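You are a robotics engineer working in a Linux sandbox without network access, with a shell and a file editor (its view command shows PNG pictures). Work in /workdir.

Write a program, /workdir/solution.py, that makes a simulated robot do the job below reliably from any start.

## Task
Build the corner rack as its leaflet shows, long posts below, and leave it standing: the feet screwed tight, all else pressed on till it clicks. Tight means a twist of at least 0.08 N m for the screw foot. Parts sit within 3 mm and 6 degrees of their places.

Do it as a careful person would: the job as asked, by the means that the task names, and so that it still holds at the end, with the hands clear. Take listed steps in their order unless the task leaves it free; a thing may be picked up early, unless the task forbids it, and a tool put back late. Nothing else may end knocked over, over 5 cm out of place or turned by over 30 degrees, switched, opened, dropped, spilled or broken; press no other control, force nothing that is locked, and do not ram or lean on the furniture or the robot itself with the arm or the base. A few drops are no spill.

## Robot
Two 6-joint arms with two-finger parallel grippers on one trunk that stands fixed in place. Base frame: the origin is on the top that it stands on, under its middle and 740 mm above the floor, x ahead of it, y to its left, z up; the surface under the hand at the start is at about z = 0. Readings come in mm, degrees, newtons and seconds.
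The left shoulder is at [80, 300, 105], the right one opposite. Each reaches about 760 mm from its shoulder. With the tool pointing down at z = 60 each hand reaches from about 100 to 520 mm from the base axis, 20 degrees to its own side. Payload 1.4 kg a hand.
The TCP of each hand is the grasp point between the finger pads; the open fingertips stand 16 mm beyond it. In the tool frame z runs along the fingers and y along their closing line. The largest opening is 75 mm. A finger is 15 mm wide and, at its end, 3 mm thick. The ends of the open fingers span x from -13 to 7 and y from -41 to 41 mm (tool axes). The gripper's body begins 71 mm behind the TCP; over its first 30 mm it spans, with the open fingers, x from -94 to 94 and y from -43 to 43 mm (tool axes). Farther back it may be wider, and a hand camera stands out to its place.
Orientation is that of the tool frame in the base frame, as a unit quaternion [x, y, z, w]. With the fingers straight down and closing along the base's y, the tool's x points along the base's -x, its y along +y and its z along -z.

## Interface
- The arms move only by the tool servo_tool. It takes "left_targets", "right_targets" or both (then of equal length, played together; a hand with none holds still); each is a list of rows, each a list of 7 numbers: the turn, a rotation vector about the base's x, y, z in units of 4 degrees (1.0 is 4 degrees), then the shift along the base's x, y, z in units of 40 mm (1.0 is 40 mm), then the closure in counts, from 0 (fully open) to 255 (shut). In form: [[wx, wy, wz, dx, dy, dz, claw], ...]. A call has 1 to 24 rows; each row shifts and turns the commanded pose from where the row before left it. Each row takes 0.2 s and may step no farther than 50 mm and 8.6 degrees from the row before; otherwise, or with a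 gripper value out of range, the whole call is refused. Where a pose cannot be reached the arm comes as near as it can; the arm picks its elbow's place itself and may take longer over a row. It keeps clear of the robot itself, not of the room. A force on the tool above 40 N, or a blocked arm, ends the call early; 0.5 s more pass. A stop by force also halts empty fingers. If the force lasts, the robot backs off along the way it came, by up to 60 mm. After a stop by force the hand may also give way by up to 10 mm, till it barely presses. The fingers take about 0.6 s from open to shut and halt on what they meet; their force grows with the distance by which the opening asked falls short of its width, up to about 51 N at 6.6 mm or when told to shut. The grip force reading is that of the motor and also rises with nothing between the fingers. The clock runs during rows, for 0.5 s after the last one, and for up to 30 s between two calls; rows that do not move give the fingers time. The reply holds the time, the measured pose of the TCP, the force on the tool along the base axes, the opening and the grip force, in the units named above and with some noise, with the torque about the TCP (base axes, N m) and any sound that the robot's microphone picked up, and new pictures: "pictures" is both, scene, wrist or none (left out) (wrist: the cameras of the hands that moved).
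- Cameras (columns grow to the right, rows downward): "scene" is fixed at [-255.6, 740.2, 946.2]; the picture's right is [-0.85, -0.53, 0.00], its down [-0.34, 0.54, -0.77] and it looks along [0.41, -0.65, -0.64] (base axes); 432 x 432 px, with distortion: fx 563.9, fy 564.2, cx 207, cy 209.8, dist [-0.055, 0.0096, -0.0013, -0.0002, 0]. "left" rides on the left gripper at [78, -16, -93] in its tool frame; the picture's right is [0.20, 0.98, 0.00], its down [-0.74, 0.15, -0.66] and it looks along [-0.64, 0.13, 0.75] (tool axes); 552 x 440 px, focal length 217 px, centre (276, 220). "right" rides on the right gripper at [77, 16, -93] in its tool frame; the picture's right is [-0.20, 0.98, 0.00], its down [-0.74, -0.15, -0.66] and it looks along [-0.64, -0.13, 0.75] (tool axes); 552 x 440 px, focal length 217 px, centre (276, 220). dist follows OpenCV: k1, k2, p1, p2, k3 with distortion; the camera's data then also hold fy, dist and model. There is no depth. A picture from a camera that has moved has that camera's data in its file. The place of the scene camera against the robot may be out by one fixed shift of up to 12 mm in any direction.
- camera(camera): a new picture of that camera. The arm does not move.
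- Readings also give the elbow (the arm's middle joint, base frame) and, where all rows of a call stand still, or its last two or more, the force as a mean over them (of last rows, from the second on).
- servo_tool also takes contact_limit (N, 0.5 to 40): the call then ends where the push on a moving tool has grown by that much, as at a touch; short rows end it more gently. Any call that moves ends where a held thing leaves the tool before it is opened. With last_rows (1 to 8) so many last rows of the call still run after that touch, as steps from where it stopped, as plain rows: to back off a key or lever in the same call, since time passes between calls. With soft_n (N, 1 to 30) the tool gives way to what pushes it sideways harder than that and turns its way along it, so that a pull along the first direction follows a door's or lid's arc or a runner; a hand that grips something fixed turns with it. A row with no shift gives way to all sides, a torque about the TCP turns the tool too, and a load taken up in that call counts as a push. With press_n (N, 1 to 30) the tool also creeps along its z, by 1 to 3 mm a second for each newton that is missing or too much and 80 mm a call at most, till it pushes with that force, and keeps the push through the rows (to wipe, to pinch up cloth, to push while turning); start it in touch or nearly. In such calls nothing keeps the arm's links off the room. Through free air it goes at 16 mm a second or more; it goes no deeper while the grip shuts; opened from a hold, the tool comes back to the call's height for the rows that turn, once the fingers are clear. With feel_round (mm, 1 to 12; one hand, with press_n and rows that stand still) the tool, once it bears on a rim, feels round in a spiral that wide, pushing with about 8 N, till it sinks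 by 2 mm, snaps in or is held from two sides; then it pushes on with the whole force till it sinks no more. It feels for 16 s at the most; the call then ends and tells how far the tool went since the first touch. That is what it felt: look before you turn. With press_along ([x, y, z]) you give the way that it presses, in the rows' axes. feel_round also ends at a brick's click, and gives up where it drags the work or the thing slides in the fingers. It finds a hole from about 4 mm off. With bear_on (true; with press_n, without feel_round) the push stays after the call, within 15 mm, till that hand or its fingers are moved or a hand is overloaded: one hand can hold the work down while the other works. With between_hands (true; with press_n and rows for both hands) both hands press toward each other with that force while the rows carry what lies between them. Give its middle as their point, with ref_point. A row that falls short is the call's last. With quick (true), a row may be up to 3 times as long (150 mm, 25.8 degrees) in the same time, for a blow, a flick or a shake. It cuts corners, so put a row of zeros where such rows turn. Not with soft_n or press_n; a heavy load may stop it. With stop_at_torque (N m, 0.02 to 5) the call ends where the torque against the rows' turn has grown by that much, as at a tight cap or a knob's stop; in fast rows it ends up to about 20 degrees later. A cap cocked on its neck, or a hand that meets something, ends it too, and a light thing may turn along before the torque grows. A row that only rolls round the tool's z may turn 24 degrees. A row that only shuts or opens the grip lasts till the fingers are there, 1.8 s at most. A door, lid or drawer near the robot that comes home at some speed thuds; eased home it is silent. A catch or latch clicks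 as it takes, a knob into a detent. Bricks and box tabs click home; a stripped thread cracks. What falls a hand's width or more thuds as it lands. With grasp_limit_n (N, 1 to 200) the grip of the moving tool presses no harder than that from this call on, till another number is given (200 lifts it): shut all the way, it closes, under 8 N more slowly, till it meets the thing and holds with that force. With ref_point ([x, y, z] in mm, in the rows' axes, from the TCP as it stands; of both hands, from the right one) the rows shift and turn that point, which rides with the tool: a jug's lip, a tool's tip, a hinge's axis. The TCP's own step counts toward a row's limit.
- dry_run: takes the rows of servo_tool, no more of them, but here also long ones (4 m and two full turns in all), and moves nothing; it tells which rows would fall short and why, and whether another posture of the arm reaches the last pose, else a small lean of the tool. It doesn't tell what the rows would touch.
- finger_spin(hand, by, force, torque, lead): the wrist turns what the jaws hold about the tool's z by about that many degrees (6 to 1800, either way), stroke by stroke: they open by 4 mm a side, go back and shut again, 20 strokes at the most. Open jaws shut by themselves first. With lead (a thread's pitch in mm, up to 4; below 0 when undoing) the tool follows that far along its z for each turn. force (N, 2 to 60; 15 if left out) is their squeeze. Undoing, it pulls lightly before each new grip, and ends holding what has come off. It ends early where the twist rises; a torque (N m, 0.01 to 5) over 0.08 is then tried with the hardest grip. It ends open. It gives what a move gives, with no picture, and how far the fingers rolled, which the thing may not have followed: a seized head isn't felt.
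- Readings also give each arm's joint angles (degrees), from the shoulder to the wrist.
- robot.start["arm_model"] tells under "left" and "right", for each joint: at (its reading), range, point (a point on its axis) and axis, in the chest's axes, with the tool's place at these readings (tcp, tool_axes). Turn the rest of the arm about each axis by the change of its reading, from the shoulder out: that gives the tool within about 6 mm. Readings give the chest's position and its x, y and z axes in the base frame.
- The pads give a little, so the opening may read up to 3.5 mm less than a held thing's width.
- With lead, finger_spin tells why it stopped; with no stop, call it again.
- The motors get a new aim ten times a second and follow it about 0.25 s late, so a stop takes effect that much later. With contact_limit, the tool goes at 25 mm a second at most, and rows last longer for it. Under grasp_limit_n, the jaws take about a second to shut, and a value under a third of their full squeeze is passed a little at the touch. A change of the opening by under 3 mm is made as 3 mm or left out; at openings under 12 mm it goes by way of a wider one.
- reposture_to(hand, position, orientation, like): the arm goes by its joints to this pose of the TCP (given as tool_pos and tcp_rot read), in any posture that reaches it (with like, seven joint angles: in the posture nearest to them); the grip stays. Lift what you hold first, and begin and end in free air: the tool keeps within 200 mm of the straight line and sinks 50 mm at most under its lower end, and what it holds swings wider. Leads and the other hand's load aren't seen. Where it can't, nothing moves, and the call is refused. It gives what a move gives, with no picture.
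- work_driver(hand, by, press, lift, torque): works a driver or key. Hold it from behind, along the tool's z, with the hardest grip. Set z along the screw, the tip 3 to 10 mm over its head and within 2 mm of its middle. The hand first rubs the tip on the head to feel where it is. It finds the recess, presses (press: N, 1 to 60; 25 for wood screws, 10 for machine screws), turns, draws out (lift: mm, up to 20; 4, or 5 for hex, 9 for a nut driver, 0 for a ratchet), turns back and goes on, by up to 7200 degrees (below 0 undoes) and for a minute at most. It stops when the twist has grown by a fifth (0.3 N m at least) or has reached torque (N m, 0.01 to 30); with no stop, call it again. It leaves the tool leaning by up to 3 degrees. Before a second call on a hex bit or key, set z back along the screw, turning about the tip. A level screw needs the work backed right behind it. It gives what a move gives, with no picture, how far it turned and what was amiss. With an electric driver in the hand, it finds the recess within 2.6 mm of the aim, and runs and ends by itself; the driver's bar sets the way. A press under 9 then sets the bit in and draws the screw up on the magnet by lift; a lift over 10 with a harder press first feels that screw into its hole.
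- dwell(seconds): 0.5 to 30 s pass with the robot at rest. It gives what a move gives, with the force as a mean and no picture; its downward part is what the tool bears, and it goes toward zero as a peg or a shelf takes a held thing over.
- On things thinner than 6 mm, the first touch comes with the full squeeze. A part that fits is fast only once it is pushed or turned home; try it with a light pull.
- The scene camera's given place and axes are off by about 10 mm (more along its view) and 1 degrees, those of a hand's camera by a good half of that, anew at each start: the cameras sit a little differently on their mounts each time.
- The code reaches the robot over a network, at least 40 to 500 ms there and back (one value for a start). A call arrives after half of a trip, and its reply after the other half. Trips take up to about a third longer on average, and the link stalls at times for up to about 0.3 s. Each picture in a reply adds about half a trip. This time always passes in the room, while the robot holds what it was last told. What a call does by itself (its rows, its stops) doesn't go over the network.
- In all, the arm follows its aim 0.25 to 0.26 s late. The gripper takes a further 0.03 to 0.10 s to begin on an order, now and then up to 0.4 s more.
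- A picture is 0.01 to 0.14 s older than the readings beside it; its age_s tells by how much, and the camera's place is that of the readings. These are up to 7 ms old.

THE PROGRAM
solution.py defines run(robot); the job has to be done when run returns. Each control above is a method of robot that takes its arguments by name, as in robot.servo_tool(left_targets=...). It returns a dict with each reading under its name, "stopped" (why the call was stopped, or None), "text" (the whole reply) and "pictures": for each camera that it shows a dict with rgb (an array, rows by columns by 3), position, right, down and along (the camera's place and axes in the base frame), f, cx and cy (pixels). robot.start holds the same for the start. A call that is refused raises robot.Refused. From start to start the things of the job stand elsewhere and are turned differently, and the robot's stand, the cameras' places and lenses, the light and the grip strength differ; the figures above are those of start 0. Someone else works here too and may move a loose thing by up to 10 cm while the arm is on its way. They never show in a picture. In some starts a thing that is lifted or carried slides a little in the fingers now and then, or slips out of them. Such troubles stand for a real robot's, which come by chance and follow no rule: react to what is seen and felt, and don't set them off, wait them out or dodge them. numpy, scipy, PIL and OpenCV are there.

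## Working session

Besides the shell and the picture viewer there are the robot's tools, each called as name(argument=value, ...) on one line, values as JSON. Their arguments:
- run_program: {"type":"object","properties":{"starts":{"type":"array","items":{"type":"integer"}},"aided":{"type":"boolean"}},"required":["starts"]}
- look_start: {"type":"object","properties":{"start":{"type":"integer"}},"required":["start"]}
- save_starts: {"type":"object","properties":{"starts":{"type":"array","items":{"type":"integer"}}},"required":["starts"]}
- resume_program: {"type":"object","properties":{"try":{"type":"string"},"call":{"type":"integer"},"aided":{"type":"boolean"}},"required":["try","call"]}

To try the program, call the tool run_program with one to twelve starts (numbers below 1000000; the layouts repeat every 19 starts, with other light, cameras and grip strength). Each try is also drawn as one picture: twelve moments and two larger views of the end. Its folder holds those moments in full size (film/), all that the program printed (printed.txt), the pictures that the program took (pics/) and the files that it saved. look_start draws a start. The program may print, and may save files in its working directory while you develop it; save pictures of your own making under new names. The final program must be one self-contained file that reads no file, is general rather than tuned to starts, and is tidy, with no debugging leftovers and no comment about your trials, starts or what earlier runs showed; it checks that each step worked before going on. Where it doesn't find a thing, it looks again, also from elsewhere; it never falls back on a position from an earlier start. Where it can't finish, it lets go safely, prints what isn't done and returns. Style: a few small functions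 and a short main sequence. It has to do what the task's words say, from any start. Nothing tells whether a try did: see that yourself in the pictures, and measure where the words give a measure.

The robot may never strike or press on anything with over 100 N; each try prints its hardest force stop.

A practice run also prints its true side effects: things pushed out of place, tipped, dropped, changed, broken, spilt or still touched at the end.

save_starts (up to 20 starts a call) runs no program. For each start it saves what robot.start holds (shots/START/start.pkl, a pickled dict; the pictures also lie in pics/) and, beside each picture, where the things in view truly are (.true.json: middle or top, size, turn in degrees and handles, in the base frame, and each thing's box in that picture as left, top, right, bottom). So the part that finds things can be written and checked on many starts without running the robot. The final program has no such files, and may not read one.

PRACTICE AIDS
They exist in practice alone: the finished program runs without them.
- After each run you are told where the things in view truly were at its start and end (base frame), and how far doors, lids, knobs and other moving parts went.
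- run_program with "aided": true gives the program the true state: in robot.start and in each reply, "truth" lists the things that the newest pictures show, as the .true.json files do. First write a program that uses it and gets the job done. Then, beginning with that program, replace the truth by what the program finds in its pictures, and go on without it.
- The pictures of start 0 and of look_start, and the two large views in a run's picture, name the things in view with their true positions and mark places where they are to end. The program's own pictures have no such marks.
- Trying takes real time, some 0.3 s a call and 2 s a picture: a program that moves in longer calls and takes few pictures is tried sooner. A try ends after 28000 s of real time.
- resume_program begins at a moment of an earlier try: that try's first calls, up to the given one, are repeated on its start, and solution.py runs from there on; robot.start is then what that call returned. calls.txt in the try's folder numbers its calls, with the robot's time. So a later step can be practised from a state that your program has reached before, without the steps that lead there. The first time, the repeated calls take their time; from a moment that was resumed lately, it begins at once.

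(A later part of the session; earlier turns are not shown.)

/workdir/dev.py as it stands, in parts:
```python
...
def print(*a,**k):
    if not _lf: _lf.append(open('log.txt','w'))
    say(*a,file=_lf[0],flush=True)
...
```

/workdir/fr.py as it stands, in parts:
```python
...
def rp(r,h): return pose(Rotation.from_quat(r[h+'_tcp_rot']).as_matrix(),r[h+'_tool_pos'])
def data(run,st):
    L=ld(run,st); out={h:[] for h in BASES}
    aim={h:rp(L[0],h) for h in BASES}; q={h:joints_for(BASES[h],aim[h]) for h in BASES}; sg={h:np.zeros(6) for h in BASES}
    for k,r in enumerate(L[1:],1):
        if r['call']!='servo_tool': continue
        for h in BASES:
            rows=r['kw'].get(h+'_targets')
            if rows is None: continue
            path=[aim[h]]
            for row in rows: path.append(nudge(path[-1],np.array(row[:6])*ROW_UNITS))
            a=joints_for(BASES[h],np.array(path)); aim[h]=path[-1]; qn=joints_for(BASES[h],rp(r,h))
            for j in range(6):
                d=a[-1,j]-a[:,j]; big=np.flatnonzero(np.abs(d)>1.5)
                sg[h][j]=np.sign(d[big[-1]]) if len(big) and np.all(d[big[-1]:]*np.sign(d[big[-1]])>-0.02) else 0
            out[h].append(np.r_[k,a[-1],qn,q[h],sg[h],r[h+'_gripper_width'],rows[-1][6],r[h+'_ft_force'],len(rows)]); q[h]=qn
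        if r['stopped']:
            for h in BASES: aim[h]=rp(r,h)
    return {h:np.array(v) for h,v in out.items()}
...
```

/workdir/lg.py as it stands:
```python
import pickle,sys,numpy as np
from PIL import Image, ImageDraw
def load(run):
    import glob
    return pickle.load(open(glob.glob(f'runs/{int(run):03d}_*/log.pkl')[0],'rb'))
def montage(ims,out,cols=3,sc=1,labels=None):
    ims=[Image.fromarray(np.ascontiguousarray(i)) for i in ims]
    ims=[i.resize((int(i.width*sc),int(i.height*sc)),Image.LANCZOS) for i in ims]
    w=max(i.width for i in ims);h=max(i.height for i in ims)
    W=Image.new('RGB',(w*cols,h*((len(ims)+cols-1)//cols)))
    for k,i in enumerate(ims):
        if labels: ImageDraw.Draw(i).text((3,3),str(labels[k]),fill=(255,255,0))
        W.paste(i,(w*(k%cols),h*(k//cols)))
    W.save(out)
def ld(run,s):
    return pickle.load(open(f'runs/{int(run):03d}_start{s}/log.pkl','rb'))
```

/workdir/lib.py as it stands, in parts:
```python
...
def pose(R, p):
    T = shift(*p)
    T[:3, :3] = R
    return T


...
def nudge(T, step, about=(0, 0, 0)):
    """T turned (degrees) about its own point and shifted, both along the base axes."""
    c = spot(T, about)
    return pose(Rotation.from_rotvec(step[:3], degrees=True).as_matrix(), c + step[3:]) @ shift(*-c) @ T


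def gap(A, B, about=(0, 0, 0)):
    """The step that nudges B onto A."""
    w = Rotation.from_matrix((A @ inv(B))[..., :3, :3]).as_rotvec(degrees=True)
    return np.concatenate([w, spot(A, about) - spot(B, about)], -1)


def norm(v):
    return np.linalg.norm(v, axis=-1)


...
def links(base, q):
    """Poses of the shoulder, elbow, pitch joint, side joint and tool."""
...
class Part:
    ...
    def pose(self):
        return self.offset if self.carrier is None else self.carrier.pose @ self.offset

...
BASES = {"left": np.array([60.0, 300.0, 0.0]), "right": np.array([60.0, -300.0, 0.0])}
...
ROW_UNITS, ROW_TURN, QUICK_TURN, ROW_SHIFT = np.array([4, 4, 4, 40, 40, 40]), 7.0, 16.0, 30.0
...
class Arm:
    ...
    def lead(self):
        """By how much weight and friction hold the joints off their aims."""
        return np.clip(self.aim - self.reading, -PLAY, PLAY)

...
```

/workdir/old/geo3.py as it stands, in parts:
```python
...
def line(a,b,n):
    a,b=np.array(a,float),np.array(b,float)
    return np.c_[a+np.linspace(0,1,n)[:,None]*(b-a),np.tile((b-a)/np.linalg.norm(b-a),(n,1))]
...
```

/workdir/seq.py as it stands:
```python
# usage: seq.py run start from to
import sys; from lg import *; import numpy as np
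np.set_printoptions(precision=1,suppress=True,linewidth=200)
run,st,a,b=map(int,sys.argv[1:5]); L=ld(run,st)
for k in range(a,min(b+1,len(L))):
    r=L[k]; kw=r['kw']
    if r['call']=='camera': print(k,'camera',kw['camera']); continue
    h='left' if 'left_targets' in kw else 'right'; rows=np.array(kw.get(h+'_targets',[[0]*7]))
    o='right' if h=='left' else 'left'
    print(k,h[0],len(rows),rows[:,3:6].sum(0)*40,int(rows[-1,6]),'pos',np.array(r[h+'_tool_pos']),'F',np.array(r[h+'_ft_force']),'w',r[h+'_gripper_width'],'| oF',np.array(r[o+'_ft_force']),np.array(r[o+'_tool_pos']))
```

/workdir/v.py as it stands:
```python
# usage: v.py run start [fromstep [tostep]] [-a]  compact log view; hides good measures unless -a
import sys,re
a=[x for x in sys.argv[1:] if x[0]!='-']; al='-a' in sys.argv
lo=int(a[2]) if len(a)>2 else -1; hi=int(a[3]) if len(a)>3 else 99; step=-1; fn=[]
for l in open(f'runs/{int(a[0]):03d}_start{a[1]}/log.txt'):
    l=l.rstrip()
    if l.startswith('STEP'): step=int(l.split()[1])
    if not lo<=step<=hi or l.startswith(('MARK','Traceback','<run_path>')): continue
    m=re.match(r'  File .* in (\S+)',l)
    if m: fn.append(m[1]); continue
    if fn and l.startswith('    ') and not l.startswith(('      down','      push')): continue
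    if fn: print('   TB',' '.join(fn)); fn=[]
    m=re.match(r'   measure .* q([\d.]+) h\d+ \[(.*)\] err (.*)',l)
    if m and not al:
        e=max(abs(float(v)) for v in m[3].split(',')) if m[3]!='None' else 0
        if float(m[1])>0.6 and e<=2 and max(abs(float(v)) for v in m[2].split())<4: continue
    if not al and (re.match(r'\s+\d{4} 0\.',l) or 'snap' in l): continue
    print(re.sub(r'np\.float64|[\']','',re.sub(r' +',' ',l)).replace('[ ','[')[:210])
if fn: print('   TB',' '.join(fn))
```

View /tmp/m.png

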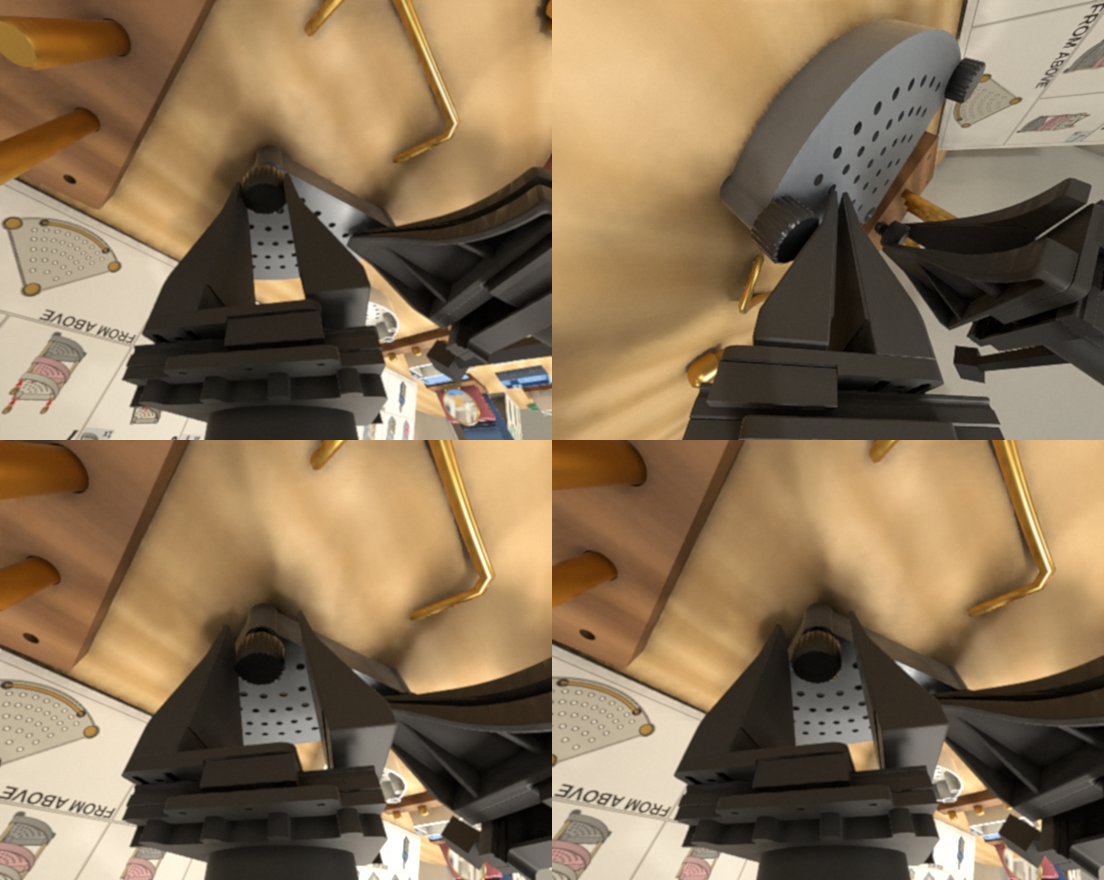

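```bash
cd /workdir; cat > pl.py <<'E'
import cv2,numpy as np
def panel(series,w=640,h=150,yl=(-4,4),xl=None,title=''):
    im=np.full((h,w,3),255,'u1'); xs=np.concatenate([s[0] for s in series]); xl=xl or (xs.min(),xs.max()+1e-9)
    Y=lambda y:((yl[1]-np.clip(y,*yl))/(yl[1]-yl[0])*(h-3)+1).astype(int)
    for g in np.arange(np.ceil(yl[0]),yl[1]): cv2.line(im,(0,int(Y(np.array(g)))),(w,int(Y(np.array(g)))),(120,)*3 if g==0 else (225,)*3)
    for x,y,c in series:
        for a,b in zip(((x-xl[0])/(xl[1]-xl[0])*(w-3)).astype(int),Y(y)): cv2.circle(im,(int(a),int(b)),2,c,-1)
    cv2.putText(im,f'{title} x {xl[0]:.0f}..{xl[1]:.0f}',(3,12),0,0.4,(0,0,0)); cv2.rectangle(im,(0,0),(w-1,h-1),(0,0,0)); return im
E
python3 - <<'E'
import pickle,numpy as np,cv2; from pl import *
cols=[]
for c,(st,h) in enumerate([(0,'right'),(12,'right')]):
    d=pickle.load(open(f'cache/fr_31_{st}.pkl','rb'))[h]; a,q,s=d[:,1:7],d[:,7:13],d[:,19:25]; free=d[:,26]<250
    cols.append(np.vstack([panel([(d[free&(s[:,j]==sg),0],(a-q)[free&(s[:,j]==sg),j],col) for sg,col in ((0,(150,)*3),(1,(0,0,255)),(-1,(255,0,0)))],title=f'j{j}') for j in range(6)]))
cv2.imwrite('/tmp/m.png',np.hstack(cols))
E
```

```text
(no output)
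```

View /tmp/m.png

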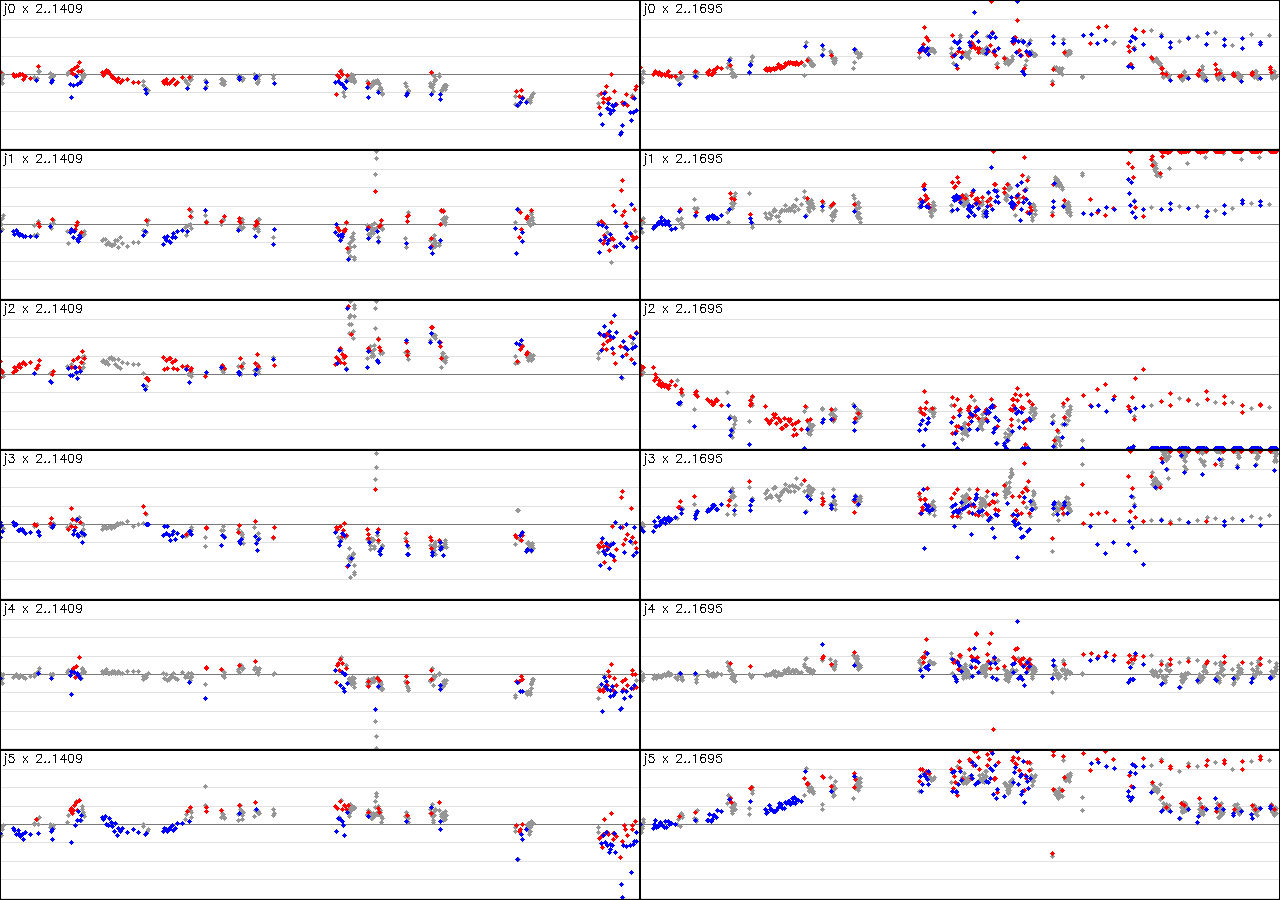

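```bash
cd /workdir; python3 - <<'E'
from fr import *
L=ld(31,12); h='right'
print(L[336]['text'][:900])
for name,f in [('none',lambda r:r)]+[(f'round{n}',lambda r,n=n:np.round(r,n)) for n in (1,2,3)]+[('mm.1',lambda r:np.round(r*ROW_UNITS,1)/ROW_UNITS)]:
    aim=rp(L[0],h); out=[]
    for k,r in enumerate(L[1:1390],1):
        if r['call']!='servo_tool': continue
        for row in r['kw'].get(h+'_targets',[]): aim=nudge(aim,f(np.array(row[:6]))*ROW_UNITS)
        if r['stopped']: aim=rp(r,h); print('stop',k)
        if k in (107,240,443,507,900,1386) or 0: out.append(gap(aim,rp(r,h)))
    print(name,*out)
E
```

```text
time: 657.6
left_tool_pos: [358.2, -16.2, 38.8]
left_tcp_rot: [0.867, 0.317, 0.148, 0.356]
left_ft_force: [-0.4, 0.5, 10.5]
left_ft_torque: [0.13, 0.06, 0.0]
left_gripper_width: 3.4
left_grip_force: 0.0
left_joint angles: [54.4, 10.5, 0.0, 132.0, -7.7, 95.0, -87.6]
left_elbow: [99.8, 245.0, 365.0]
right_tool_pos: [369.8, -117.1, 47.0]
right_tcp_rot: [-0.506, 0.862, 0.014, 0.029]
right_ft_force: [1.6, 0.2, 0.1]
right_ft_torque: [0.02, -0.04, 0.0]
right_gripper_width: 42.3
right_grip_force: 0.1
right_joint angles: [33.2, 26.3, 0.0, 89.4, 60.9, 88.6, -27.6]
right_elbow: [175.0, -225.0, 341.9]
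right joints allow a turn about the tool's z of: [150.0, -90.0]
chest position: [0.2, -0.1, 104.9]
chest axes: [[1.0, 0.0, 0.0001], [0.0, 1.0, 0.0], [-0.0001, 0.0, 1.0]]
none [ 0.15  0.11 -0.98  1.66 -2.1   4.16] [ 0.31 -0.25 -0.59  2.66  3.7   7.66] [ 0.36 -0.58 -1.41  2.76  6.6   6.46] [ 0.36  0.25 -1.53  5.28  8.21  1.82]
round1 [-27.36  18.96 -11.04 -67.9   -3.3   -2.8 ] [ -47.76   40.03  -10.4  -130.9   -17.5    76.7 ] [ -67.79   21.6   -30.47 -278.8   -82.6   151.5 ] [ -67.31  -30.29  -65.15 -463.9  -150.8    13.  ]
round2 [ 0.42  0.66 -2.5  12.5   1.5   6.  ] [ 1.47  0.62 -3.6  19.5  17.3  16.3 ] [ 2.46  0.99 -7.28 30.4  45.8  17.1 ] [ 0.65  2.88 -8.8  32.5  52.   11.4 ]
round3 [ 0.2   0.08 -1.02  2.58 -3.3   5.16] [ 0.35 -0.29 -0.75  3.9   1.38  8.3 ] [ 0.37 -0.59 -1.49  4.24  4.24  6.42] [ 0.45  0.33 -1.45  6.38  4.96  3.16]
mm.1 [ 0.88  2.74  1.14 -0.6  -2.3   1.3 ] [-0.01  3.79  2.98 -0.3  -0.2   2.9 ] [ 2.54  8.57  3.08 -0.5  -0.3   0.2 ] [-0.9   6.4   3.38  0.2  -1.8  -1.6 ]
```

```bash
cd /workdir; cat > /tmp/t1.py <<'E'
from fr import *
def rq(T,n,normal=True): 
    return pose(Rotation.from_quat(np.round(Rotation.from_matrix(T[:3,:3]).as_quat(),n)).as_matrix(),T[:3,3])
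for st in (12,0):
  L=ld(31,st); h='right'
  for name,n,pc in [('none',0,0),('q3',3,0),('q4',4,0),('q5',5,0),('q3call',3,1),('q4call',4,1)]:
    aim=rp(L[0],h); out=[]
    for k,r in enumerate(L[1:1390],1):
        if r['call']!='servo_tool': continue
        for row in r['kw'].get(h+'_targets',[]):
            aim=nudge(aim,np.array(row[:6])*ROW_UNITS); aim[:3,3]=aim[:3,3].round(1)
            if n and not pc: aim=rq(aim,n)
        if pc: aim=rq(aim,n)
        if r['stopped']: aim=rp(r,h); print('stop',k)
        if k in (107,240,443,507,900,1386,418,490,838,974) and r['call']=='servo_tool': out.append(gap(aim,rp(r,h)))
    print(st,name,*out[-4:])
E
PYTHONPATH=. python3 /tmp/t1.py
```

```text
Traceback (most recent call last):
  File "/tmp/t1.py", line 1, in <module>
    from fr import *
  File "/workdir/fr.py", line 2, in <module>
    import sys; from lg import *; from lib import *
                                  ^^^^^^^^^^^^^^^^^
  File "/workdir/lib.py", line 11, in <module>
    import cv2
ModuleNotFoundError: No module named 'cv2'
```

```bash
cd /workdir; cp /tmp/t1.py t_rd.py; python3 t_rd.py
```

```text
12 none [ 0.36 -0.58 -1.41 -0.5  -0.3   0.2 ] [ 0.1   0.   -1.34 -0.1  -1.5   0.4 ] [ 1.13 -0.35 -1.3   0.2   0.2  -0.4 ] [ 0.36  0.25 -1.53  0.2  -1.8  -1.6 ]
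12 q3 [ 4.4   0.64  1.92 -0.5  -0.3   0.2 ] [ 3.27  1.53  2.2  -0.1  -1.5   0.4 ] [ 0.42  5.6   0.24  0.2   0.2  -0.4 ] [ 1.69  3.12  2.77  0.2  -1.8  -1.6 ]
12 q4 [ 0.04 -0.8  -1.19 -0.5  -0.3   0.2 ] [-0.15 -0.19 -1.04 -0.1  -1.5   0.4 ] [ 1.32 -0.56 -0.76  0.2   0.2  -0.4 ] [ 0.69 -0.17 -1.18  0.2  -1.8  -1.6 ]
12 q5 [ 0.36 -0.56 -1.41 -0.5  -0.3   0.2 ] [ 0.11  0.01 -1.34 -0.1  -1.5   0.4 ] [ 1.11 -0.37 -1.33  0.2   0.2  -0.4 ] [ 0.32  0.27 -1.56  0.2  -1.8  -1.6 ]
12 q3call [ 0.58 -1.15 -1.65 -0.5  -0.3   0.2 ] [ 0.26 -0.33 -1.24 -0.1  -1.5   0.4 ] [ 1.03 -0.43 -1.84  0.2   0.2  -0.4 ] [ 0.47 -0.25 -1.65  0.2  -1.8  -1.6 ]
12 q4call [ 0.28 -0.58 -1.38 -0.5  -0.3   0.2 ] [ 0.03 -0.01 -1.33 -0.1  -1.5   0.4 ] [ 1.13 -0.41 -1.25  0.2   0.2  -0.4 ] [ 0.39  0.08 -1.51  0.2  -1.8  -1.6 ]
stop 150
0 none [ 0.05  0.01 -1.17 -1.6  -2.5   0.2 ] [ 0.94  0.13 -1.59 -3.8  -1.   -2.2 ] [ 0.18  0.24 -1.26 -4.6  -3.2  -0.7 ] [ 0.69 -0.11 -0.83 -1.8  -2.3  -0.3 ]
stop 150
0 q3 [-0.9  -1.48 -2.05 -1.6  -2.5   0.2 ] [ 1.8  -1.01 -2.13 -3.8  -1.   -2.2 ] [ 1.64 -0.9  -1.93 -4.6  -3.2  -0.7 ] [ 2.61 -1.49 -1.53 -1.8  -2.3  -0.3 ]
stop 150
0 q4 [-0.07  0.12 -1.28 -1.6  -2.5   0.2 ] [ 0.71  0.17 -1.73 -3.8  -1.   -2.2 ] [-0.13  0.32 -1.42 -4.6  -3.2  -0.7 ] [ 0.37 -0.03 -1.04 -1.8  -2.3  -0.3 ]
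stop 150
0 q5 [ 0.06 -0.   -1.19 -1.6  -2.5   0.2 ] [ 0.95  0.1  -1.61 -3.8  -1.   -2.2 ] [ 0.19  0.21 -1.28 -4.6  -3.2  -0.7 ] [ 0.69 -0.14 -0.85 -1.8  -2.3  -0.3 ]
stop 150
0 q3call [-0.17 -0.35 -0.97 -1.6  -2.5   0.2 ] [ 1.1  -0.44 -1.55 -3.8  -1.   -2.2 ] [ 0.47 -0.69 -1.91 -4.6  -3.2  -0.7 ] [ 0.61 -0.9  -1.41 -1.8  -2.3  -0.3 ]
stop 150
0 q4call [ 0.06  0.03 -1.19 -1.6  -2.5   0.2 ] [ 0.97  0.17 -1.6  -3.8  -1.   -2.2 ] [ 0.19  0.27 -1.28 -4.6  -3.2  -0.7 ] [ 0.68 -0.08 -0.87 -1.8  -2.3  -0.3 ]
```

```bash
cd /workdir; sed -i 's/for row in rows: path.append(nudge(path\[-1\],np.array(row\[:6\])\*ROW_UNITS))/for row in rows: path.append(nudge(path[-1],np.array(row[:6])*ROW_UNITS)); path[-1][:3,3]=path[-1][:3,3].round(1)/' fr.py; python3 fr.py 31 12 10 7 >/dev/null; python3 - <<'E'
import pickle,numpy as np,cv2; from pl import *
cols=[]
for c,(st,h) in enumerate([(12,'left'),(12,'right')]):
    d=pickle.load(open(f'cache/fr_31_{st}.pkl','rb'))[h]; a,q,s=d[:,1:7],d[:,7:13],d[:,19:25]; free=d[:,26]<250; n=np.arange(len(d))
    cols.append(np.vstack([panel([(n[free&(s[:,j]==sg)],(a-q)[free&(s[:,j]==sg),j],col) for sg,col in ((0,(150,)*3),(1,(0,0,255)),(-1,(255,0,0)))],title=f'j{j}',yl=(-2.5,2.5)) for j in range(6)]))
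cv2.imwrite('/tmp/m.png',np.hstack(cols))
E
```

```text
(no output)
```

View /tmp/m.png

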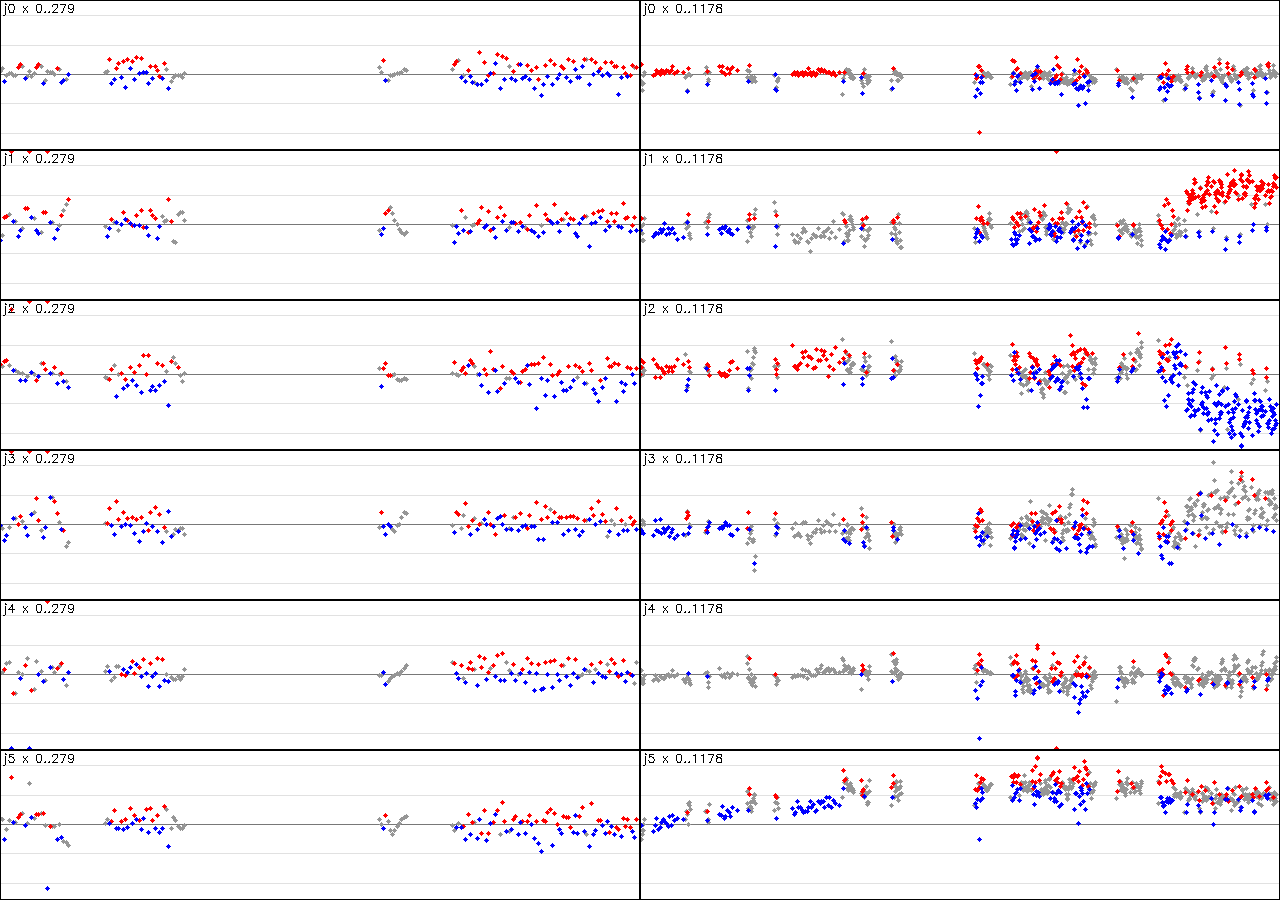

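```bash
cd /workdir; cat > t_rd.py <<'E'
from fr import *
def rq(T,n): return pose(Rotation.from_quat(np.round(Rotation.from_matrix(T[:3,:3]).as_quat(),n)).as_matrix(),T[:3,3])
def rv(T,n,deg): return pose(Rotation.from_rotvec(np.round(Rotation.from_matrix(T[:3,:3]).as_rotvec(degrees=deg),n),degrees=deg).as_matrix(),T[:3,3])
H={'none':lambda T:T,'q4':lambda T:rq(T,4),'q5':lambda T:rq(T,5),'rv1d':lambda T:rv(T,1,True),'rv2d':lambda T:rv(T,2,True),'rv3':lambda T:rv(T,3,False),'rv4':lambda T:rv(T,4,False),
 'R4':lambda T:pose(Rotation.from_matrix(T[:3,:3].round(4)).as_matrix(),T[:3,3]),'R3':lambda T:pose(Rotation.from_matrix(T[:3,:3].round(3)).as_matrix(),T[:3,3])}
for st in (12,7):
  L=ld(31,st); h='right'
  for name,f in H.items():
    aim=rp(L[0],h); out=[]
    for k,r in enumerate(L[1:700],1):
        if r['call']!='servo_tool': continue
        for row in r['kw'].get(h+'_targets',[]):
            aim=nudge(aim,np.array(row[:6])*ROW_UNITS); aim[:3,3]=aim[:3,3].round(1); aim=f(aim)
        if r['stopped']: break
        if h+'_targets' in r['kw'] and r['right_gripper_width']>30: out.append(gap(aim,rp(r,h))[:3])
    print(st,name,k,*[np.median(c,0) for c in np.array_split(np.array(out),4)])
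L=ld(31,12)
for k in range(443,460):
    if L[k]['call']=='servo_tool': print(k,L[k]['time'],[x for x in L[k]['kw'] if 'targets' in x],L[k]['left_tool_pos'],L[k]['right_tool_pos'])
E
python3 t_rd.py
```

```text
12 none 699 [ 0.17 -0.12 -0.06] [ 0.2  -0.09 -0.56] [ 0.25 -0.03 -0.62] [-0.12  0.15 -1.26]
12 q4 699 [ 0.22 -0.18 -0.13] [ 0.23 -0.02 -0.57] [ 0.36 -0.22 -0.53] [-0.3  -0.06 -0.9 ]
12 q5 699 [ 0.16 -0.12 -0.06] [ 0.18 -0.1  -0.56] [ 0.24 -0.01 -0.64] [-0.11  0.16 -1.26]
12 rv1d 699 [ 0.26 -0.26 -0.23] [ 0.69 -0.12 -1.37] [ 1.08 -0.41 -1.6 ] [-0.86 -0.23 -2.15]
12 rv2d 699 [ 0.21 -0.11 -0.06] [ 0.21 -0.08 -0.56] [ 0.11  0.03 -0.64] [-0.13  0.24 -1.29]
12 rv3 699 [-0.08 -0.26 -0.21] [ 0.01  0.09 -1.25] [-0.16  0.37 -1.59] [-0.05  0.61 -1.51]
12 rv4 699 [ 0.16 -0.12 -0.11] [ 0.15 -0.06 -0.62] [ 0.21  0.06 -0.75] [-0.04  0.22 -1.41]
12 R4 699 [ 0.16 -0.14 -0.06] [ 0.19 -0.09 -0.53] [ 0.19 -0.03 -0.54] [-0.14  0.18 -1.18]
12 R3 699 [ 0.11 -0.01 -0.04] [ 0.09  0.08 -0.57] [ 0.13  0.58 -0.9 ] [ 1.15  0.11 -1.57]
7 none 433 [-0.03 -0.09 -0.04] [-0.07  0.19 -0.05] [0.15 0.02 0.51] [-0.11 -0.07  0.4 ]
7 q4 433 [-0.03 -0.08 -0.06] [-0.2   0.18 -0.03] [0.13 0.13 0.59] [-0.   -0.    0.41]
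7 q5 433 [-0.03 -0.09 -0.04] [-0.08  0.18 -0.06] [0.14 0.02 0.49] [-0.11 -0.07  0.37]
7 rv1d 433 [ 0.26 -0.1  -0.14] [ 0.9   0.87 -0.25] [2.19 0.29 0.01] [ 1.15 -0.88  0.81]
7 rv2d 433 [-0.03 -0.1  -0.06] [-0.07  0.16 -0.04] [ 0.19 -0.14  0.52] [-0.1  -0.02  0.49]
7 rv3 433 [-0.05 -0.09 -0.15] [-0.38  0.3  -0.48] [0.07 0.71 0.41] [0.2  0.   0.44]
7 rv4 433 [-0.03 -0.08 -0.05] [-0.09  0.18 -0.03] [ 0.16 -0.01  0.53] [-0.13 -0.09  0.43]
7 R4 433 [-0.04 -0.09 -0.05] [-0.08  0.16 -0.05] [ 0.12 -0.    0.5 ] [-0.12 -0.07  0.36]
7 R3 433 [0.07 0.04 0.  ] [0.04 0.35 0.08] [ 0.74 -0.35  0.59] [ 0.07 -0.66  0.53]
443 885.2 ['right_targets'] [343.4, 3.8, 59.0] [308.9, -306.2, 197.9]
444 890.3 ['left_targets'] [313.2, 301.2, 194.0] [308.8, -306.8, 197.9]
445 910.8 ['right_targets'] [313.2, 301.5, 194.4] [308.6, -307.0, 197.7]
446 913.7 ['right_targets'] [312.4, 301.2, 195.0] [386.3, -114.1, 83.7]
448 915.8 ['right_targets'] [312.5, 301.1, 195.1] [383.1, -105.2, 66.9]
449 917.1 ['right_targets'] [312.5, 301.1, 195.1] [384.7, -104.9, 66.6]
450 918.3 ['right_targets'] [312.5, 301.2, 195.2] [383.4, -104.9, 64.7]
451 919.7 ['right_targets'] [312.5, 301.2, 195.2] [382.2, -104.6, 64.3]
452 921.2 ['right_targets'] [312.5, 301.2, 195.3] [381.0, -105.3, 64.4]
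453 922.6 ['right_targets'] [312.5, 301.2, 195.3] [381.2, -105.5, 66.3]
454 924.0 ['right_targets'] [312.5, 301.2, 195.3] [382.0, -106.1, 65.8]
455 925.5 ['right_targets'] [312.6, 301.2, 195.4] [382.4, -105.5, 67.5]
456 926.9 ['right_targets'] [312.6, 301.2, 195.4] [383.4, -103.7, 51.4]
457 928.1 ['right_targets'] [312.6, 301.2, 195.4] [382.8, -104.2, 48.0]
458 929.4 ['right_targets'] [312.6, 301.2, 195.5] [383.4, -105.5, 48.1]
459 930.6 ['right_targets'] [312.6, 301.2, 195.5] [383.0, -104.6, 48.1]
```

```bash
cd /workdir; python3 - <<'E'
import pickle,numpy as np
np.set_printoptions(precision=2,suppress=True,linewidth=200,sign=' ',floatmode='fixed')
d=pickle.load(open(f'cache/fr_31_12.pkl','rb'))['right']
for lo,hi in ((446,460),(318,334)):
  pa=None
  for r in d[(d[:,0]>=lo)&(d[:,0]<=hi)]:
    if pa is not None: print(int(r[0]),int(r[-1]),'daim',r[1:7]-pa,'dq',r[7:13]-r[13:19],'lead',r[1:7]-r[7:13])
    pa=r[1:7]
E
```

```text
448 5 daim [ 1.28  1.56  1.95 -2.18  0.14  3.29] dq [ 1.29  1.61  1.52 -1.83  0.24  3.24] lead [ 0.06  0.07  0.80 -0.57  0.19  1.54]
449 3 daim [-0.02 -0.17  0.02 -0.36 -0.13  0.04] dq [-0.13 -0.03  0.10 -0.46 -0.14  0.02] lead [ 0.17 -0.07  0.72 -0.47  0.20  1.56]
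450 3 daim [ 0.11 -0.14  0.00  0.12  0.02  0.02] dq [ 0.10  0.10  0.31 -0.09  0.05  0.09] lead [ 0.17 -0.31  0.41 -0.27  0.17  1.49]
451 4 daim [ 0.03 -0.23  0.03  0.17 -0.03 -0.05] dq [ 0.08 -0.12  0.29 -0.08 -0.07  0.08] lead [ 0.12 -0.42  0.16 -0.01  0.20  1.35]
452 4 daim [-0.06 -0.12 -0.00  0.29  0.03 -0.14] dq [ 0.00 -0.01  0.01  0.32  0.05 -0.00] lead [ 0.05 -0.53  0.14 -0.04  0.19  1.21]
453 4 daim [-0.07 -0.12  0.05 -0.07 -0.02 -0.14] dq [-0.08 -0.10 -0.28  0.31 -0.09 -0.07] lead [ 0.06 -0.55  0.48 -0.43  0.27  1.14]
454 4 daim [-0.00  0.02 -0.02 -0.35  0.08 -0.08] dq [-0.07 -0.20  0.36 -0.50  0.11 -0.20] lead [ 0.13 -0.33  0.09 -0.27  0.24  1.27]
455 4 daim [ 0.08  0.21 -0.03  0.17 -0.03  0.13] dq [ 0.05  0.09 -0.53  0.44  0.00  0.05] lead [ 0.15 -0.22  0.59 -0.54  0.21  1.35]
456 4 daim [ 0.05  0.85  3.02 -4.05 -0.03  0.10] dq [ 0.22  0.45  2.96 -3.92  0.10  0.11] lead [-0.01  0.18  0.64 -0.66  0.08  1.34]
457 3 daim [-0.19  0.24  0.00 -0.20 -0.13 -0.03] dq [-0.08  0.15  0.59 -0.56 -0.14 -0.08] lead [-0.12  0.27  0.05 -0.30  0.09  1.40]
458 3 daim [-0.10  0.11 -0.01  0.35  0.02  0.06] dq [-0.22  0.10 -0.16  0.22  0.02  0.14] lead [ 0.00  0.28  0.19 -0.17  0.08  1.33]
459 3 daim [ 0.12 -0.02  0.01  0.13 -0.01 -0.07] dq [ 0.11  0.09 -0.13  0.12 -0.06  0.11] lead [ 0.01  0.17  0.34 -0.16  0.14  1.14]
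460 3 daim [ 0.01 -0.10  0.00  0.02  0.05 -0.18] dq [ 0.12 -0.03  0.01 -0.01  0.16 -0.24] lead [-0.10  0.10  0.32 -0.13  0.04  1.20]
319 4 daim [ 0.05 -0.13 -0.00 -0.15 -0.04 -0.34] dq [-0.06 -0.47  0.04 -0.26 -0.09 -0.56] lead [-0.27 -0.16 -0.16  0.01 -0.17  0.57]
320 3 daim [ 0.12  0.36 -0.01  0.09  0.06  0.23] dq [ 0.02  0.14  0.01  0.08 -0.01  0.02] lead [-0.18  0.07 -0.18  0.02 -0.10  0.78]
321 3 daim [ 0.11  0.22 -0.01  0.02  0.07  0.22] dq [ 0.05  0.14 -0.23  0.43 -0.02  0.05] lead [-0.12  0.15  0.04 -0.39 -0.02  0.95]
322 3 daim [ 0.05  0.21  0.69 -1.25  0.08  0.16] dq [ 0.01  0.12  0.17 -0.87  0.03  0.22] lead [-0.09  0.24  0.56 -0.77  0.03  0.89]
323 3 daim [ 0.04  0.05 -0.00 -0.41  0.05 -0.05] dq [ 0.10  0.08  0.49 -0.68  0.01  0.01] lead [-0.16  0.21  0.07 -0.49  0.07  0.83]
324 3 daim [-0.08 -0.05  0.02  0.28  0.04 -0.07] dq [-0.14 -0.03  0.28 -0.24 -0.01 -0.04] lead [-0.09  0.19 -0.19  0.03  0.11  0.80]
325 3 daim [ 0.06 -0.01  0.01  0.52  0.05 -0.03] dq [ 0.09  0.01  0.22  0.23 -0.02 -0.02] lead [-0.12  0.17 -0.40  0.33  0.18  0.79]
326 4 daim [-0.01 -0.02 -0.01  0.31  0.07  0.00] dq [ 0.03  0.08 -0.29  0.57  0.33  0.07] lead [-0.16  0.07 -0.12  0.07 -0.09  0.72]
327 4 daim [-0.06 -0.08 -0.05 -0.23 -0.27 -0.09] dq [-0.04  0.03 -0.16  0.13 -0.00 -0.04] lead [-0.18 -0.05 -0.02 -0.29 -0.35  0.67]
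328 4 daim [-0.02 -0.12 -0.02 -0.39 -0.27 -0.05] dq [ 0.21  0.02 -0.22 -0.16 -0.21  0.07] lead [-0.41 -0.18  0.18 -0.52 -0.41  0.55]
329 3 daim [-0.22 -0.15  0.01 -0.24 -0.06 -0.11] dq [-0.33 -0.06  0.21 -0.38 -0.11 -0.13] lead [-0.30 -0.27 -0.02 -0.38 -0.36  0.57]
330 3 daim [ 0.10  0.04  0.50 -0.49  0.06  0.01] dq [ 0.07  0.03  0.05 -0.53  0.03 -0.02] lead [-0.27 -0.26  0.44 -0.33 -0.33  0.60]
331 3 daim [-0.00  0.10  0.54 -0.64 -0.00 -0.00] dq [-0.03  0.03  0.30 -0.33 -0.00  0.07] lead [-0.24 -0.19  0.68 -0.64 -0.33  0.54]
332 3 daim [-0.00  0.11  0.53 -0.64 -0.00 -0.00] dq [ 0.00 -0.21  0.33 -0.35  0.01  0.01] lead [-0.24  0.14  0.87 -0.93 -0.34  0.53]
333 3 daim [-0.00  0.12  0.52 -0.64 -0.00 -0.00] dq [-0.01  0.03  0.03 -0.06 -0.00 -0.01] lead [-0.23  0.23  1.37 -1.52 -0.34  0.54]
334 3 daim [-0.00  0.12  0.51 -0.64 -0.00 -0.00] dq [ 0.08 -0.09  0.19 -0.21  0.01 -0.02] lead [-0.31  0.44  1.69 -1.94 -0.35  0.56]
```

```bash
cd /workdir; cat > t_rd.py <<'E'
from fr import *
for st in (12,7,10):
  D=pickle.load(open(f'cache/fr_31_{st}.pkl','rb'))
  for h,d in D.items():
    A=links(BASES[h],d[:,1:7])[-1]; Q=links(BASES[h],d[:,7:13])[-1]; Q0=links(BASES[h],d[:,13:19])[-1]
    da=gap(A[1:],A[:-1]); dq=gap(Q[1:],Q0[1:]); lead=gap(A,Q); free=(Q[1:,2,3]>75)&(d[1:,0]<1380)&(norm(d[1:,27:30])<7)
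    for lo,hi in ((0,0.01),(0.01,1),(1,2),(2,5),(5,30),(30,999)):
        m=free&(norm(da[:,3:])>=lo)&(norm(da[:,3:])<hi)
        if m.sum()>4: print(st,h[0],(lo,hi),m.sum(),'err',np.median(np.abs(dq-da)[m],0)*1.48,'lead sd',np.median(np.abs(lead[1:][m]-np.median(lead[1:][m],0)),0)[3:]*1.48,'corr',np.array([np.corrcoef(lead[1:][m,j],lead[:-1][m,j])[0,1] for j in (3,4,5)]))
E
python3 t_rd.py
```

```text
12 l (0, 0.01) 7 err [0.14 0.2  0.21 0.59 0.89 1.78] lead sd [0.74 0.44 0.44] corr [0.92 0.91 0.61]
12 l (0.01, 1) 8 err [0.23 0.26 0.07 0.67 0.15 1.11] lead sd [2.07 0.37 2.15] corr [0.93 0.94 0.93]
12 l (1, 2) 17 err [0.23 0.2  0.09 0.74 0.44 1.63] lead sd [0.74 0.59 2.37] corr [0.87 0.81 0.75]
12 l (2, 5) 28 err [0.15 0.23 0.11 0.37 0.3  2.37] lead sd [1.48 0.37 2.29] corr [0.93 0.82 0.83]
12 l (5, 30) 23 err [0.25 0.39 0.29 0.89 0.74 1.92] lead sd [0.74 1.04 5.03] corr [0.55 0.55 0.23]
12 l (30, 999) 33 err [0.3  0.75 0.82 1.78 2.66 3.55] lead sd [1.04 1.92 1.18] corr [ 0.   -0.21 -0.18]
12 r (0, 0.01) 20 err [0.09 0.16 0.14 0.3  0.59 0.59] lead sd [0.96 1.33 2.15] corr [0.9  0.85 0.94]
12 r (0.01, 1) 86 err [0.13 0.19 0.15 0.59 0.59 0.59] lead sd [0.67 0.67 1.18] corr [0.74 0.71 0.8 ]
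12 r (1, 2) 84 err [0.19 0.22 0.16 0.74 0.74 1.04] lead sd [1.04 0.74 1.55] corr [0.89 0.81 0.79]
12 r (2, 5) 87 err [0.22 0.27 0.1  0.74 0.74 1.92] lead sd [1.33 1.33 2.81] corr [0.85 0.82 0.9 ]
12 r (5, 30) 52 err [0.27 0.43 0.26 1.18 1.04 2.22] lead sd [0.81 1.04 1.92] corr [0.57 0.43 0.38]
12 r (30, 999) 141 err [0.47 0.59 0.53 1.63 1.92 2.96] lead sd [1.04 1.04 1.78] corr [0.26 0.38 0.22]
7 l (30, 999) 6 err [0.23 0.48 0.34 2.81 1.63 3.85] lead sd [2.44 0.96 3.4 ] corr [0.24 0.24 0.15]
7 r (0, 0.01) 7 err [0.03 0.2  0.17 0.44 0.44 1.04] lead sd [0.89 0.59 0.74] corr [0.99 0.96 0.93]
7 r (30, 999) 23 err [0.46 0.31 0.37 1.48 1.33 3.11] lead sd [0.74 0.74 2.96] corr [-0.19  0.12  0.04]
10 l (30, 999) 5 err [0.86 0.73 0.33 2.07 1.78 2.81] lead sd [2.81 0.74 2.52] corr [-0.78 -0.53 -0.04]
10 r (30, 999) 13 err [0.32 0.16 0.62 1.78 2.66 3.26] lead sd [1.63 1.48 2.52] corr [-0.34 -0.08 -0.27]
```

```bash
cd /workdir; cat off.py | head -40; python3 seq.py 31 0 146 151 | cut -c1-170; python3 - <<'E'
from lg import *
for st,k in ((0,150),(7,433)): print(ld(31,st)[k]['text'][:330].replace('\n',' | '), ld(31,st)[k]['stopped'])
E
python3 v.py 31 0 8 8 -a | cut -c1-200
```

```text
"""offline helpers: rebuild arms/shots from a logged run"""
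import os,pickle,time,numpy as np,cv2
from lib import *
from lg import *
np.set_printoptions(precision=1,suppress=True,linewidth=200)
class FR:
    def __init__(s,L): s.start=L[0]
def shots_of(L,upto=None,link=None,arms=None):
    if link is None:
        link=Link(FR(L)); arms=link.arms
    out=[]
    for k,r in enumerate(L[:upto]):
        if 'left_tool_pos' in r: link.state=r
        if k:
            for a in arms:
                p=(r.get('pictures') or {}).get(a.name)
                if p is not None:
                    s=Shot(a,p['rgb']); s.k=k; s.truth=r.get('truth'); out.append(s)
    return link,arms,out
def truth_of(L,upto=None):
    T={}
    for r in L[:upto]:
        for t in r.get('truth') or []:
            T.setdefault((t['name'],tuple(t['centre'])),t)
    return list(T.values())
def setup(run,start,n=29):
    L=ld(run,start); link,arms,shots=shots_of(L)
    S=[[s for s in shots if s.arm is a][:len(SURVEY[a.name])] if run>9 else [s for s in shots if s.arm is a] for a in arms]
    for a,ss in zip(arms,S): a.table_tone=table_tone(ss)
    f=f'cache/{run}_{start}.pkl'
    if not os.path.exists(f):
        sightings=[Sighting(n,s,f) for ss in S for s in ss for n,f in trays_in(s).items()]
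        trays=calibrate(arms,sightings,[fingertip_pixels(ss) for ss in S])
        pickle.dump(([a.model.errors for a in arms],trays),open(f,'wb'))
    errs,trays=pickle.load(open(f,'rb'))
    for a,e in zip(arms,errs): a.model=a.model.with_errors(e)
    for s in shots: s.locate()
    return L,arms,S,shots,trays
def draw(shot,items,sc=2,crop=None,flip=True):
    im=cv2.resize(shot.rgb,None,fx=sc,fy=sc,interpolation=cv2.INTER_CUBIC)
146 r 3 [-0.  0. -3.] 255 pos [ 296.4 -209.9   63.4] F [ 0.4 -0.7  0.6] w 26.0 | oF [-1.3  0.9  9.9] [ 229.  -125.5   45. ]
147 r 3 [-0.  0. -3.] 255 pos [ 295.7 -210.3   61.1] F [-1.1 -0.7  1.3] w 26.0 | oF [-1.2  0.7 10.3] [ 229.  -125.5   45. ]
148 r 3 [-0.  0. -3.] 255 pos [ 296.2 -210.3   60.8] F [ 0.7 -0.1  3.1] w 26.0 | oF [-0.8  0.8  9.2] [ 229.  -125.5   45. ]
149 r 3 [-0.  0. -3.] 255 pos [ 296.5 -210.3   60.6] F [1.5 0.7 6.9] w 26.0 | oF [-0.9  0.8 10.4] [ 229.  -125.5   45. ]
150 r 10 [-2.4 -4.6  6.3] 255 pos [ 294.7 -212.8   61.6] F [ 0.4 -0.2  0.3] w 26.0 | oF [-1.6  2.6  0.6] [ 230.4 -130.3   51.8]
151 r 2 [0. 0. 0.] 255 pos [ 294.9 -212.5   61.5] F [-1.4 -1.9 -0.1] w 26.0 | oF [ 0.4  0.1 -0.1] [ 230.3 -128.7   49.9]
time: 348.6 | left_tool_pos: [230.4, -130.3, 51.8] | left_tcp_rot: [-0.153, 0.896, -0.409, 0.08] | left_ft_force: [-1.6, 2.6, 0.6] | left_ft_torque: [-0.1, -0.01, -0.03] | left_gripper_width: 5.0 | left_grip_force: 0.1 | left_joint angles: [60.7, 14.0, 0.0, 126.6, -9.5, 83.7, 83.0] | left_elbow: [101.0, 226.9, 361.1] | right_tool_pos: [294.7, -21 stopped in row 2 (left hand): the force on the tool passed its limit at 40 N (the readings are from after the stop); the commanded pose is now the measured one
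taken None
STEP 8 short post call 838 t 1858.2
== short post right [382.8 -303.8 42.9] 0.8 tilt 28
 measure short post q0.89 h76 [-0.1 -0.1 -0. -0.9 1. -0.1] err -0,1,-0
 gripped short post at 12.6 of 14.0 [0.1 -0.2 -0.2 0.4 -0. 0.4]
 measure short post q0.76 h80 [-1.2 -2.6 -0.1 1.2 -0.9 -2.6] err -0,-0,-4
 measure short post q0.72 h72 [-0.2 0.1 0. 2.2 0.8 -1. ] err 2,2,-4
 together short post [(0, r, 0.71, 71, 4,1,-5), (0, l, 0.79, 50, -1,2,-7), (1, r, 0.8, 384, 0,0,0), (1, l, 0.86, 445, -1,-0,0)]
 [-0.2 2.2 0. -0.6 0.2 0.7 0.1 0.2 0.3 -1.1 -1.8 0.8 0.1 -0.2 -0.3 -3. -0.3 -0.9] 8.9
 down 2.0 [0.4 -0.6 -0.3 -1.4 -0.9 8.5] [0.7, 0.5, 3.9]
 together short post [(0, r, 0.8, 79, 2,0,-1), (0, l, 0.66, 50, -5,-1,-5), (1, r, 0.8, 364, 0,1,0), (1, l, 0.87, 494, -1,0,-0)]
 [-0.1 -0.2 0.1 0.2 -0. -0.4 -0.1 0. 0.2 0.2 0.8 -0.1 0.2 0. -0.4 -3.4 -1.2 -1.5] 18.3
 down -7.0 [0. -0.2 0.1 1.8 0.6 -4.1] [1.4, 0.4, 1.8]
 # 895 {heard: snap}
 push 18 True [-1.5 1.6 0.9 -2.9 -0.4 -4. ] [1.0, -0.9, 16.5] 6.5
```

```bash
cd /workdir; sed -n 40,80p off.py; python3 seq.py 31 0 839 868 | grep -n camera | head
```

```text
    im=cv2.resize(shot.rgb,None,fx=sc,fy=sc,interpolation=cv2.INTER_CUBIC)
    for pts,col in items:
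        for p in (np.asarray(pts).reshape(-1,2)+.5)*sc-.5:
            if 0<=p[0]<im.shape[1]-1 and 0<=p[1]<im.shape[0]-1: im[int(round(p[1])),int(round(p[0]))]=col
    if crop is not None:
        c,h=crop; im=np.pad(im,((h*sc,h*sc),(h*sc,h*sc),(0,0))); x,y=(np.clip(c,0,[551,439])*sc).astype(int); im=im[y:y+2*h*sc,x:x+2*h*sc]
    return im[::-1,::-1] if flip else im
SETS=(0,2,4,6,8,11,12,14,16,17)
def true_block(tr):
    f=np.array([t['centre'] for t in tr if 'foot' in t['name']]); yaw=[t['yaw'] for t in tr if 'foot' in t['name']][0]+90
    return shift(*f.mean(0)[:2])@turn(2,yaw)@shift(105)
def offline_scene(st,run=9):
    L,arms,S,shots,trays=setup(run,st); sc=Scene(arms); sc.fixtures=find_fixtures(S[0]+S[1],trays); link=arms[0].link
    link.state=dict(link.state)
    for a in arms: put(a,polar(a,*PARKED))
    return sc,arms,trays,S,L
def put(a,q):
    T=links(a.base,q)[-1]; a.link.state[a.name+'_tool_pos']=T[:3,3]; a.link.state[a.name+'_tcp_rot']=Rotation.from_matrix(T[:3,:3]).as_quat(); a.aim=q
def from_state(run,start,tag):
    import lib
    L=ld(run,start); link=Link(FR(L)); link.state=dict(link.state)
    st=pickle.load(open(f'runs/{run:03d}_start{start}/state_{tag}.pkl','rb'))
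    src=open('dev.py').read(); ns=dict(vars(lib)); exec(src[src.index('def restore'):],ns)
    sc=ns['restore'](link,st)
    for a in link.arms: put(a,a.aim)
    return sc,link.arms,L
def stock(start):
    import lib
    link=Link(FR([pickle.load(open(f'shots/{start}/start.pkl','rb'))])); link.state=dict(link.state)
    st=pickle.load(open(f'cache/stock_{start}.pkl','rb'))
    src=open('dev.py').read(); ns=dict(vars(lib)); exec(src[src.index('def restore'):],ns)
    sc=ns['restore'](link,st)
    for a in link.arms: put(a,polar(a,*PARKED))
    return sc,*link.arms
def stocked(): return sorted(int(f[6:-4]) for f in os.listdir('cache') if f.startswith('stock_'))
3:841 camera right
12:850 camera right
14:852 camera right
16:854 camera right
18:856 camera left
```

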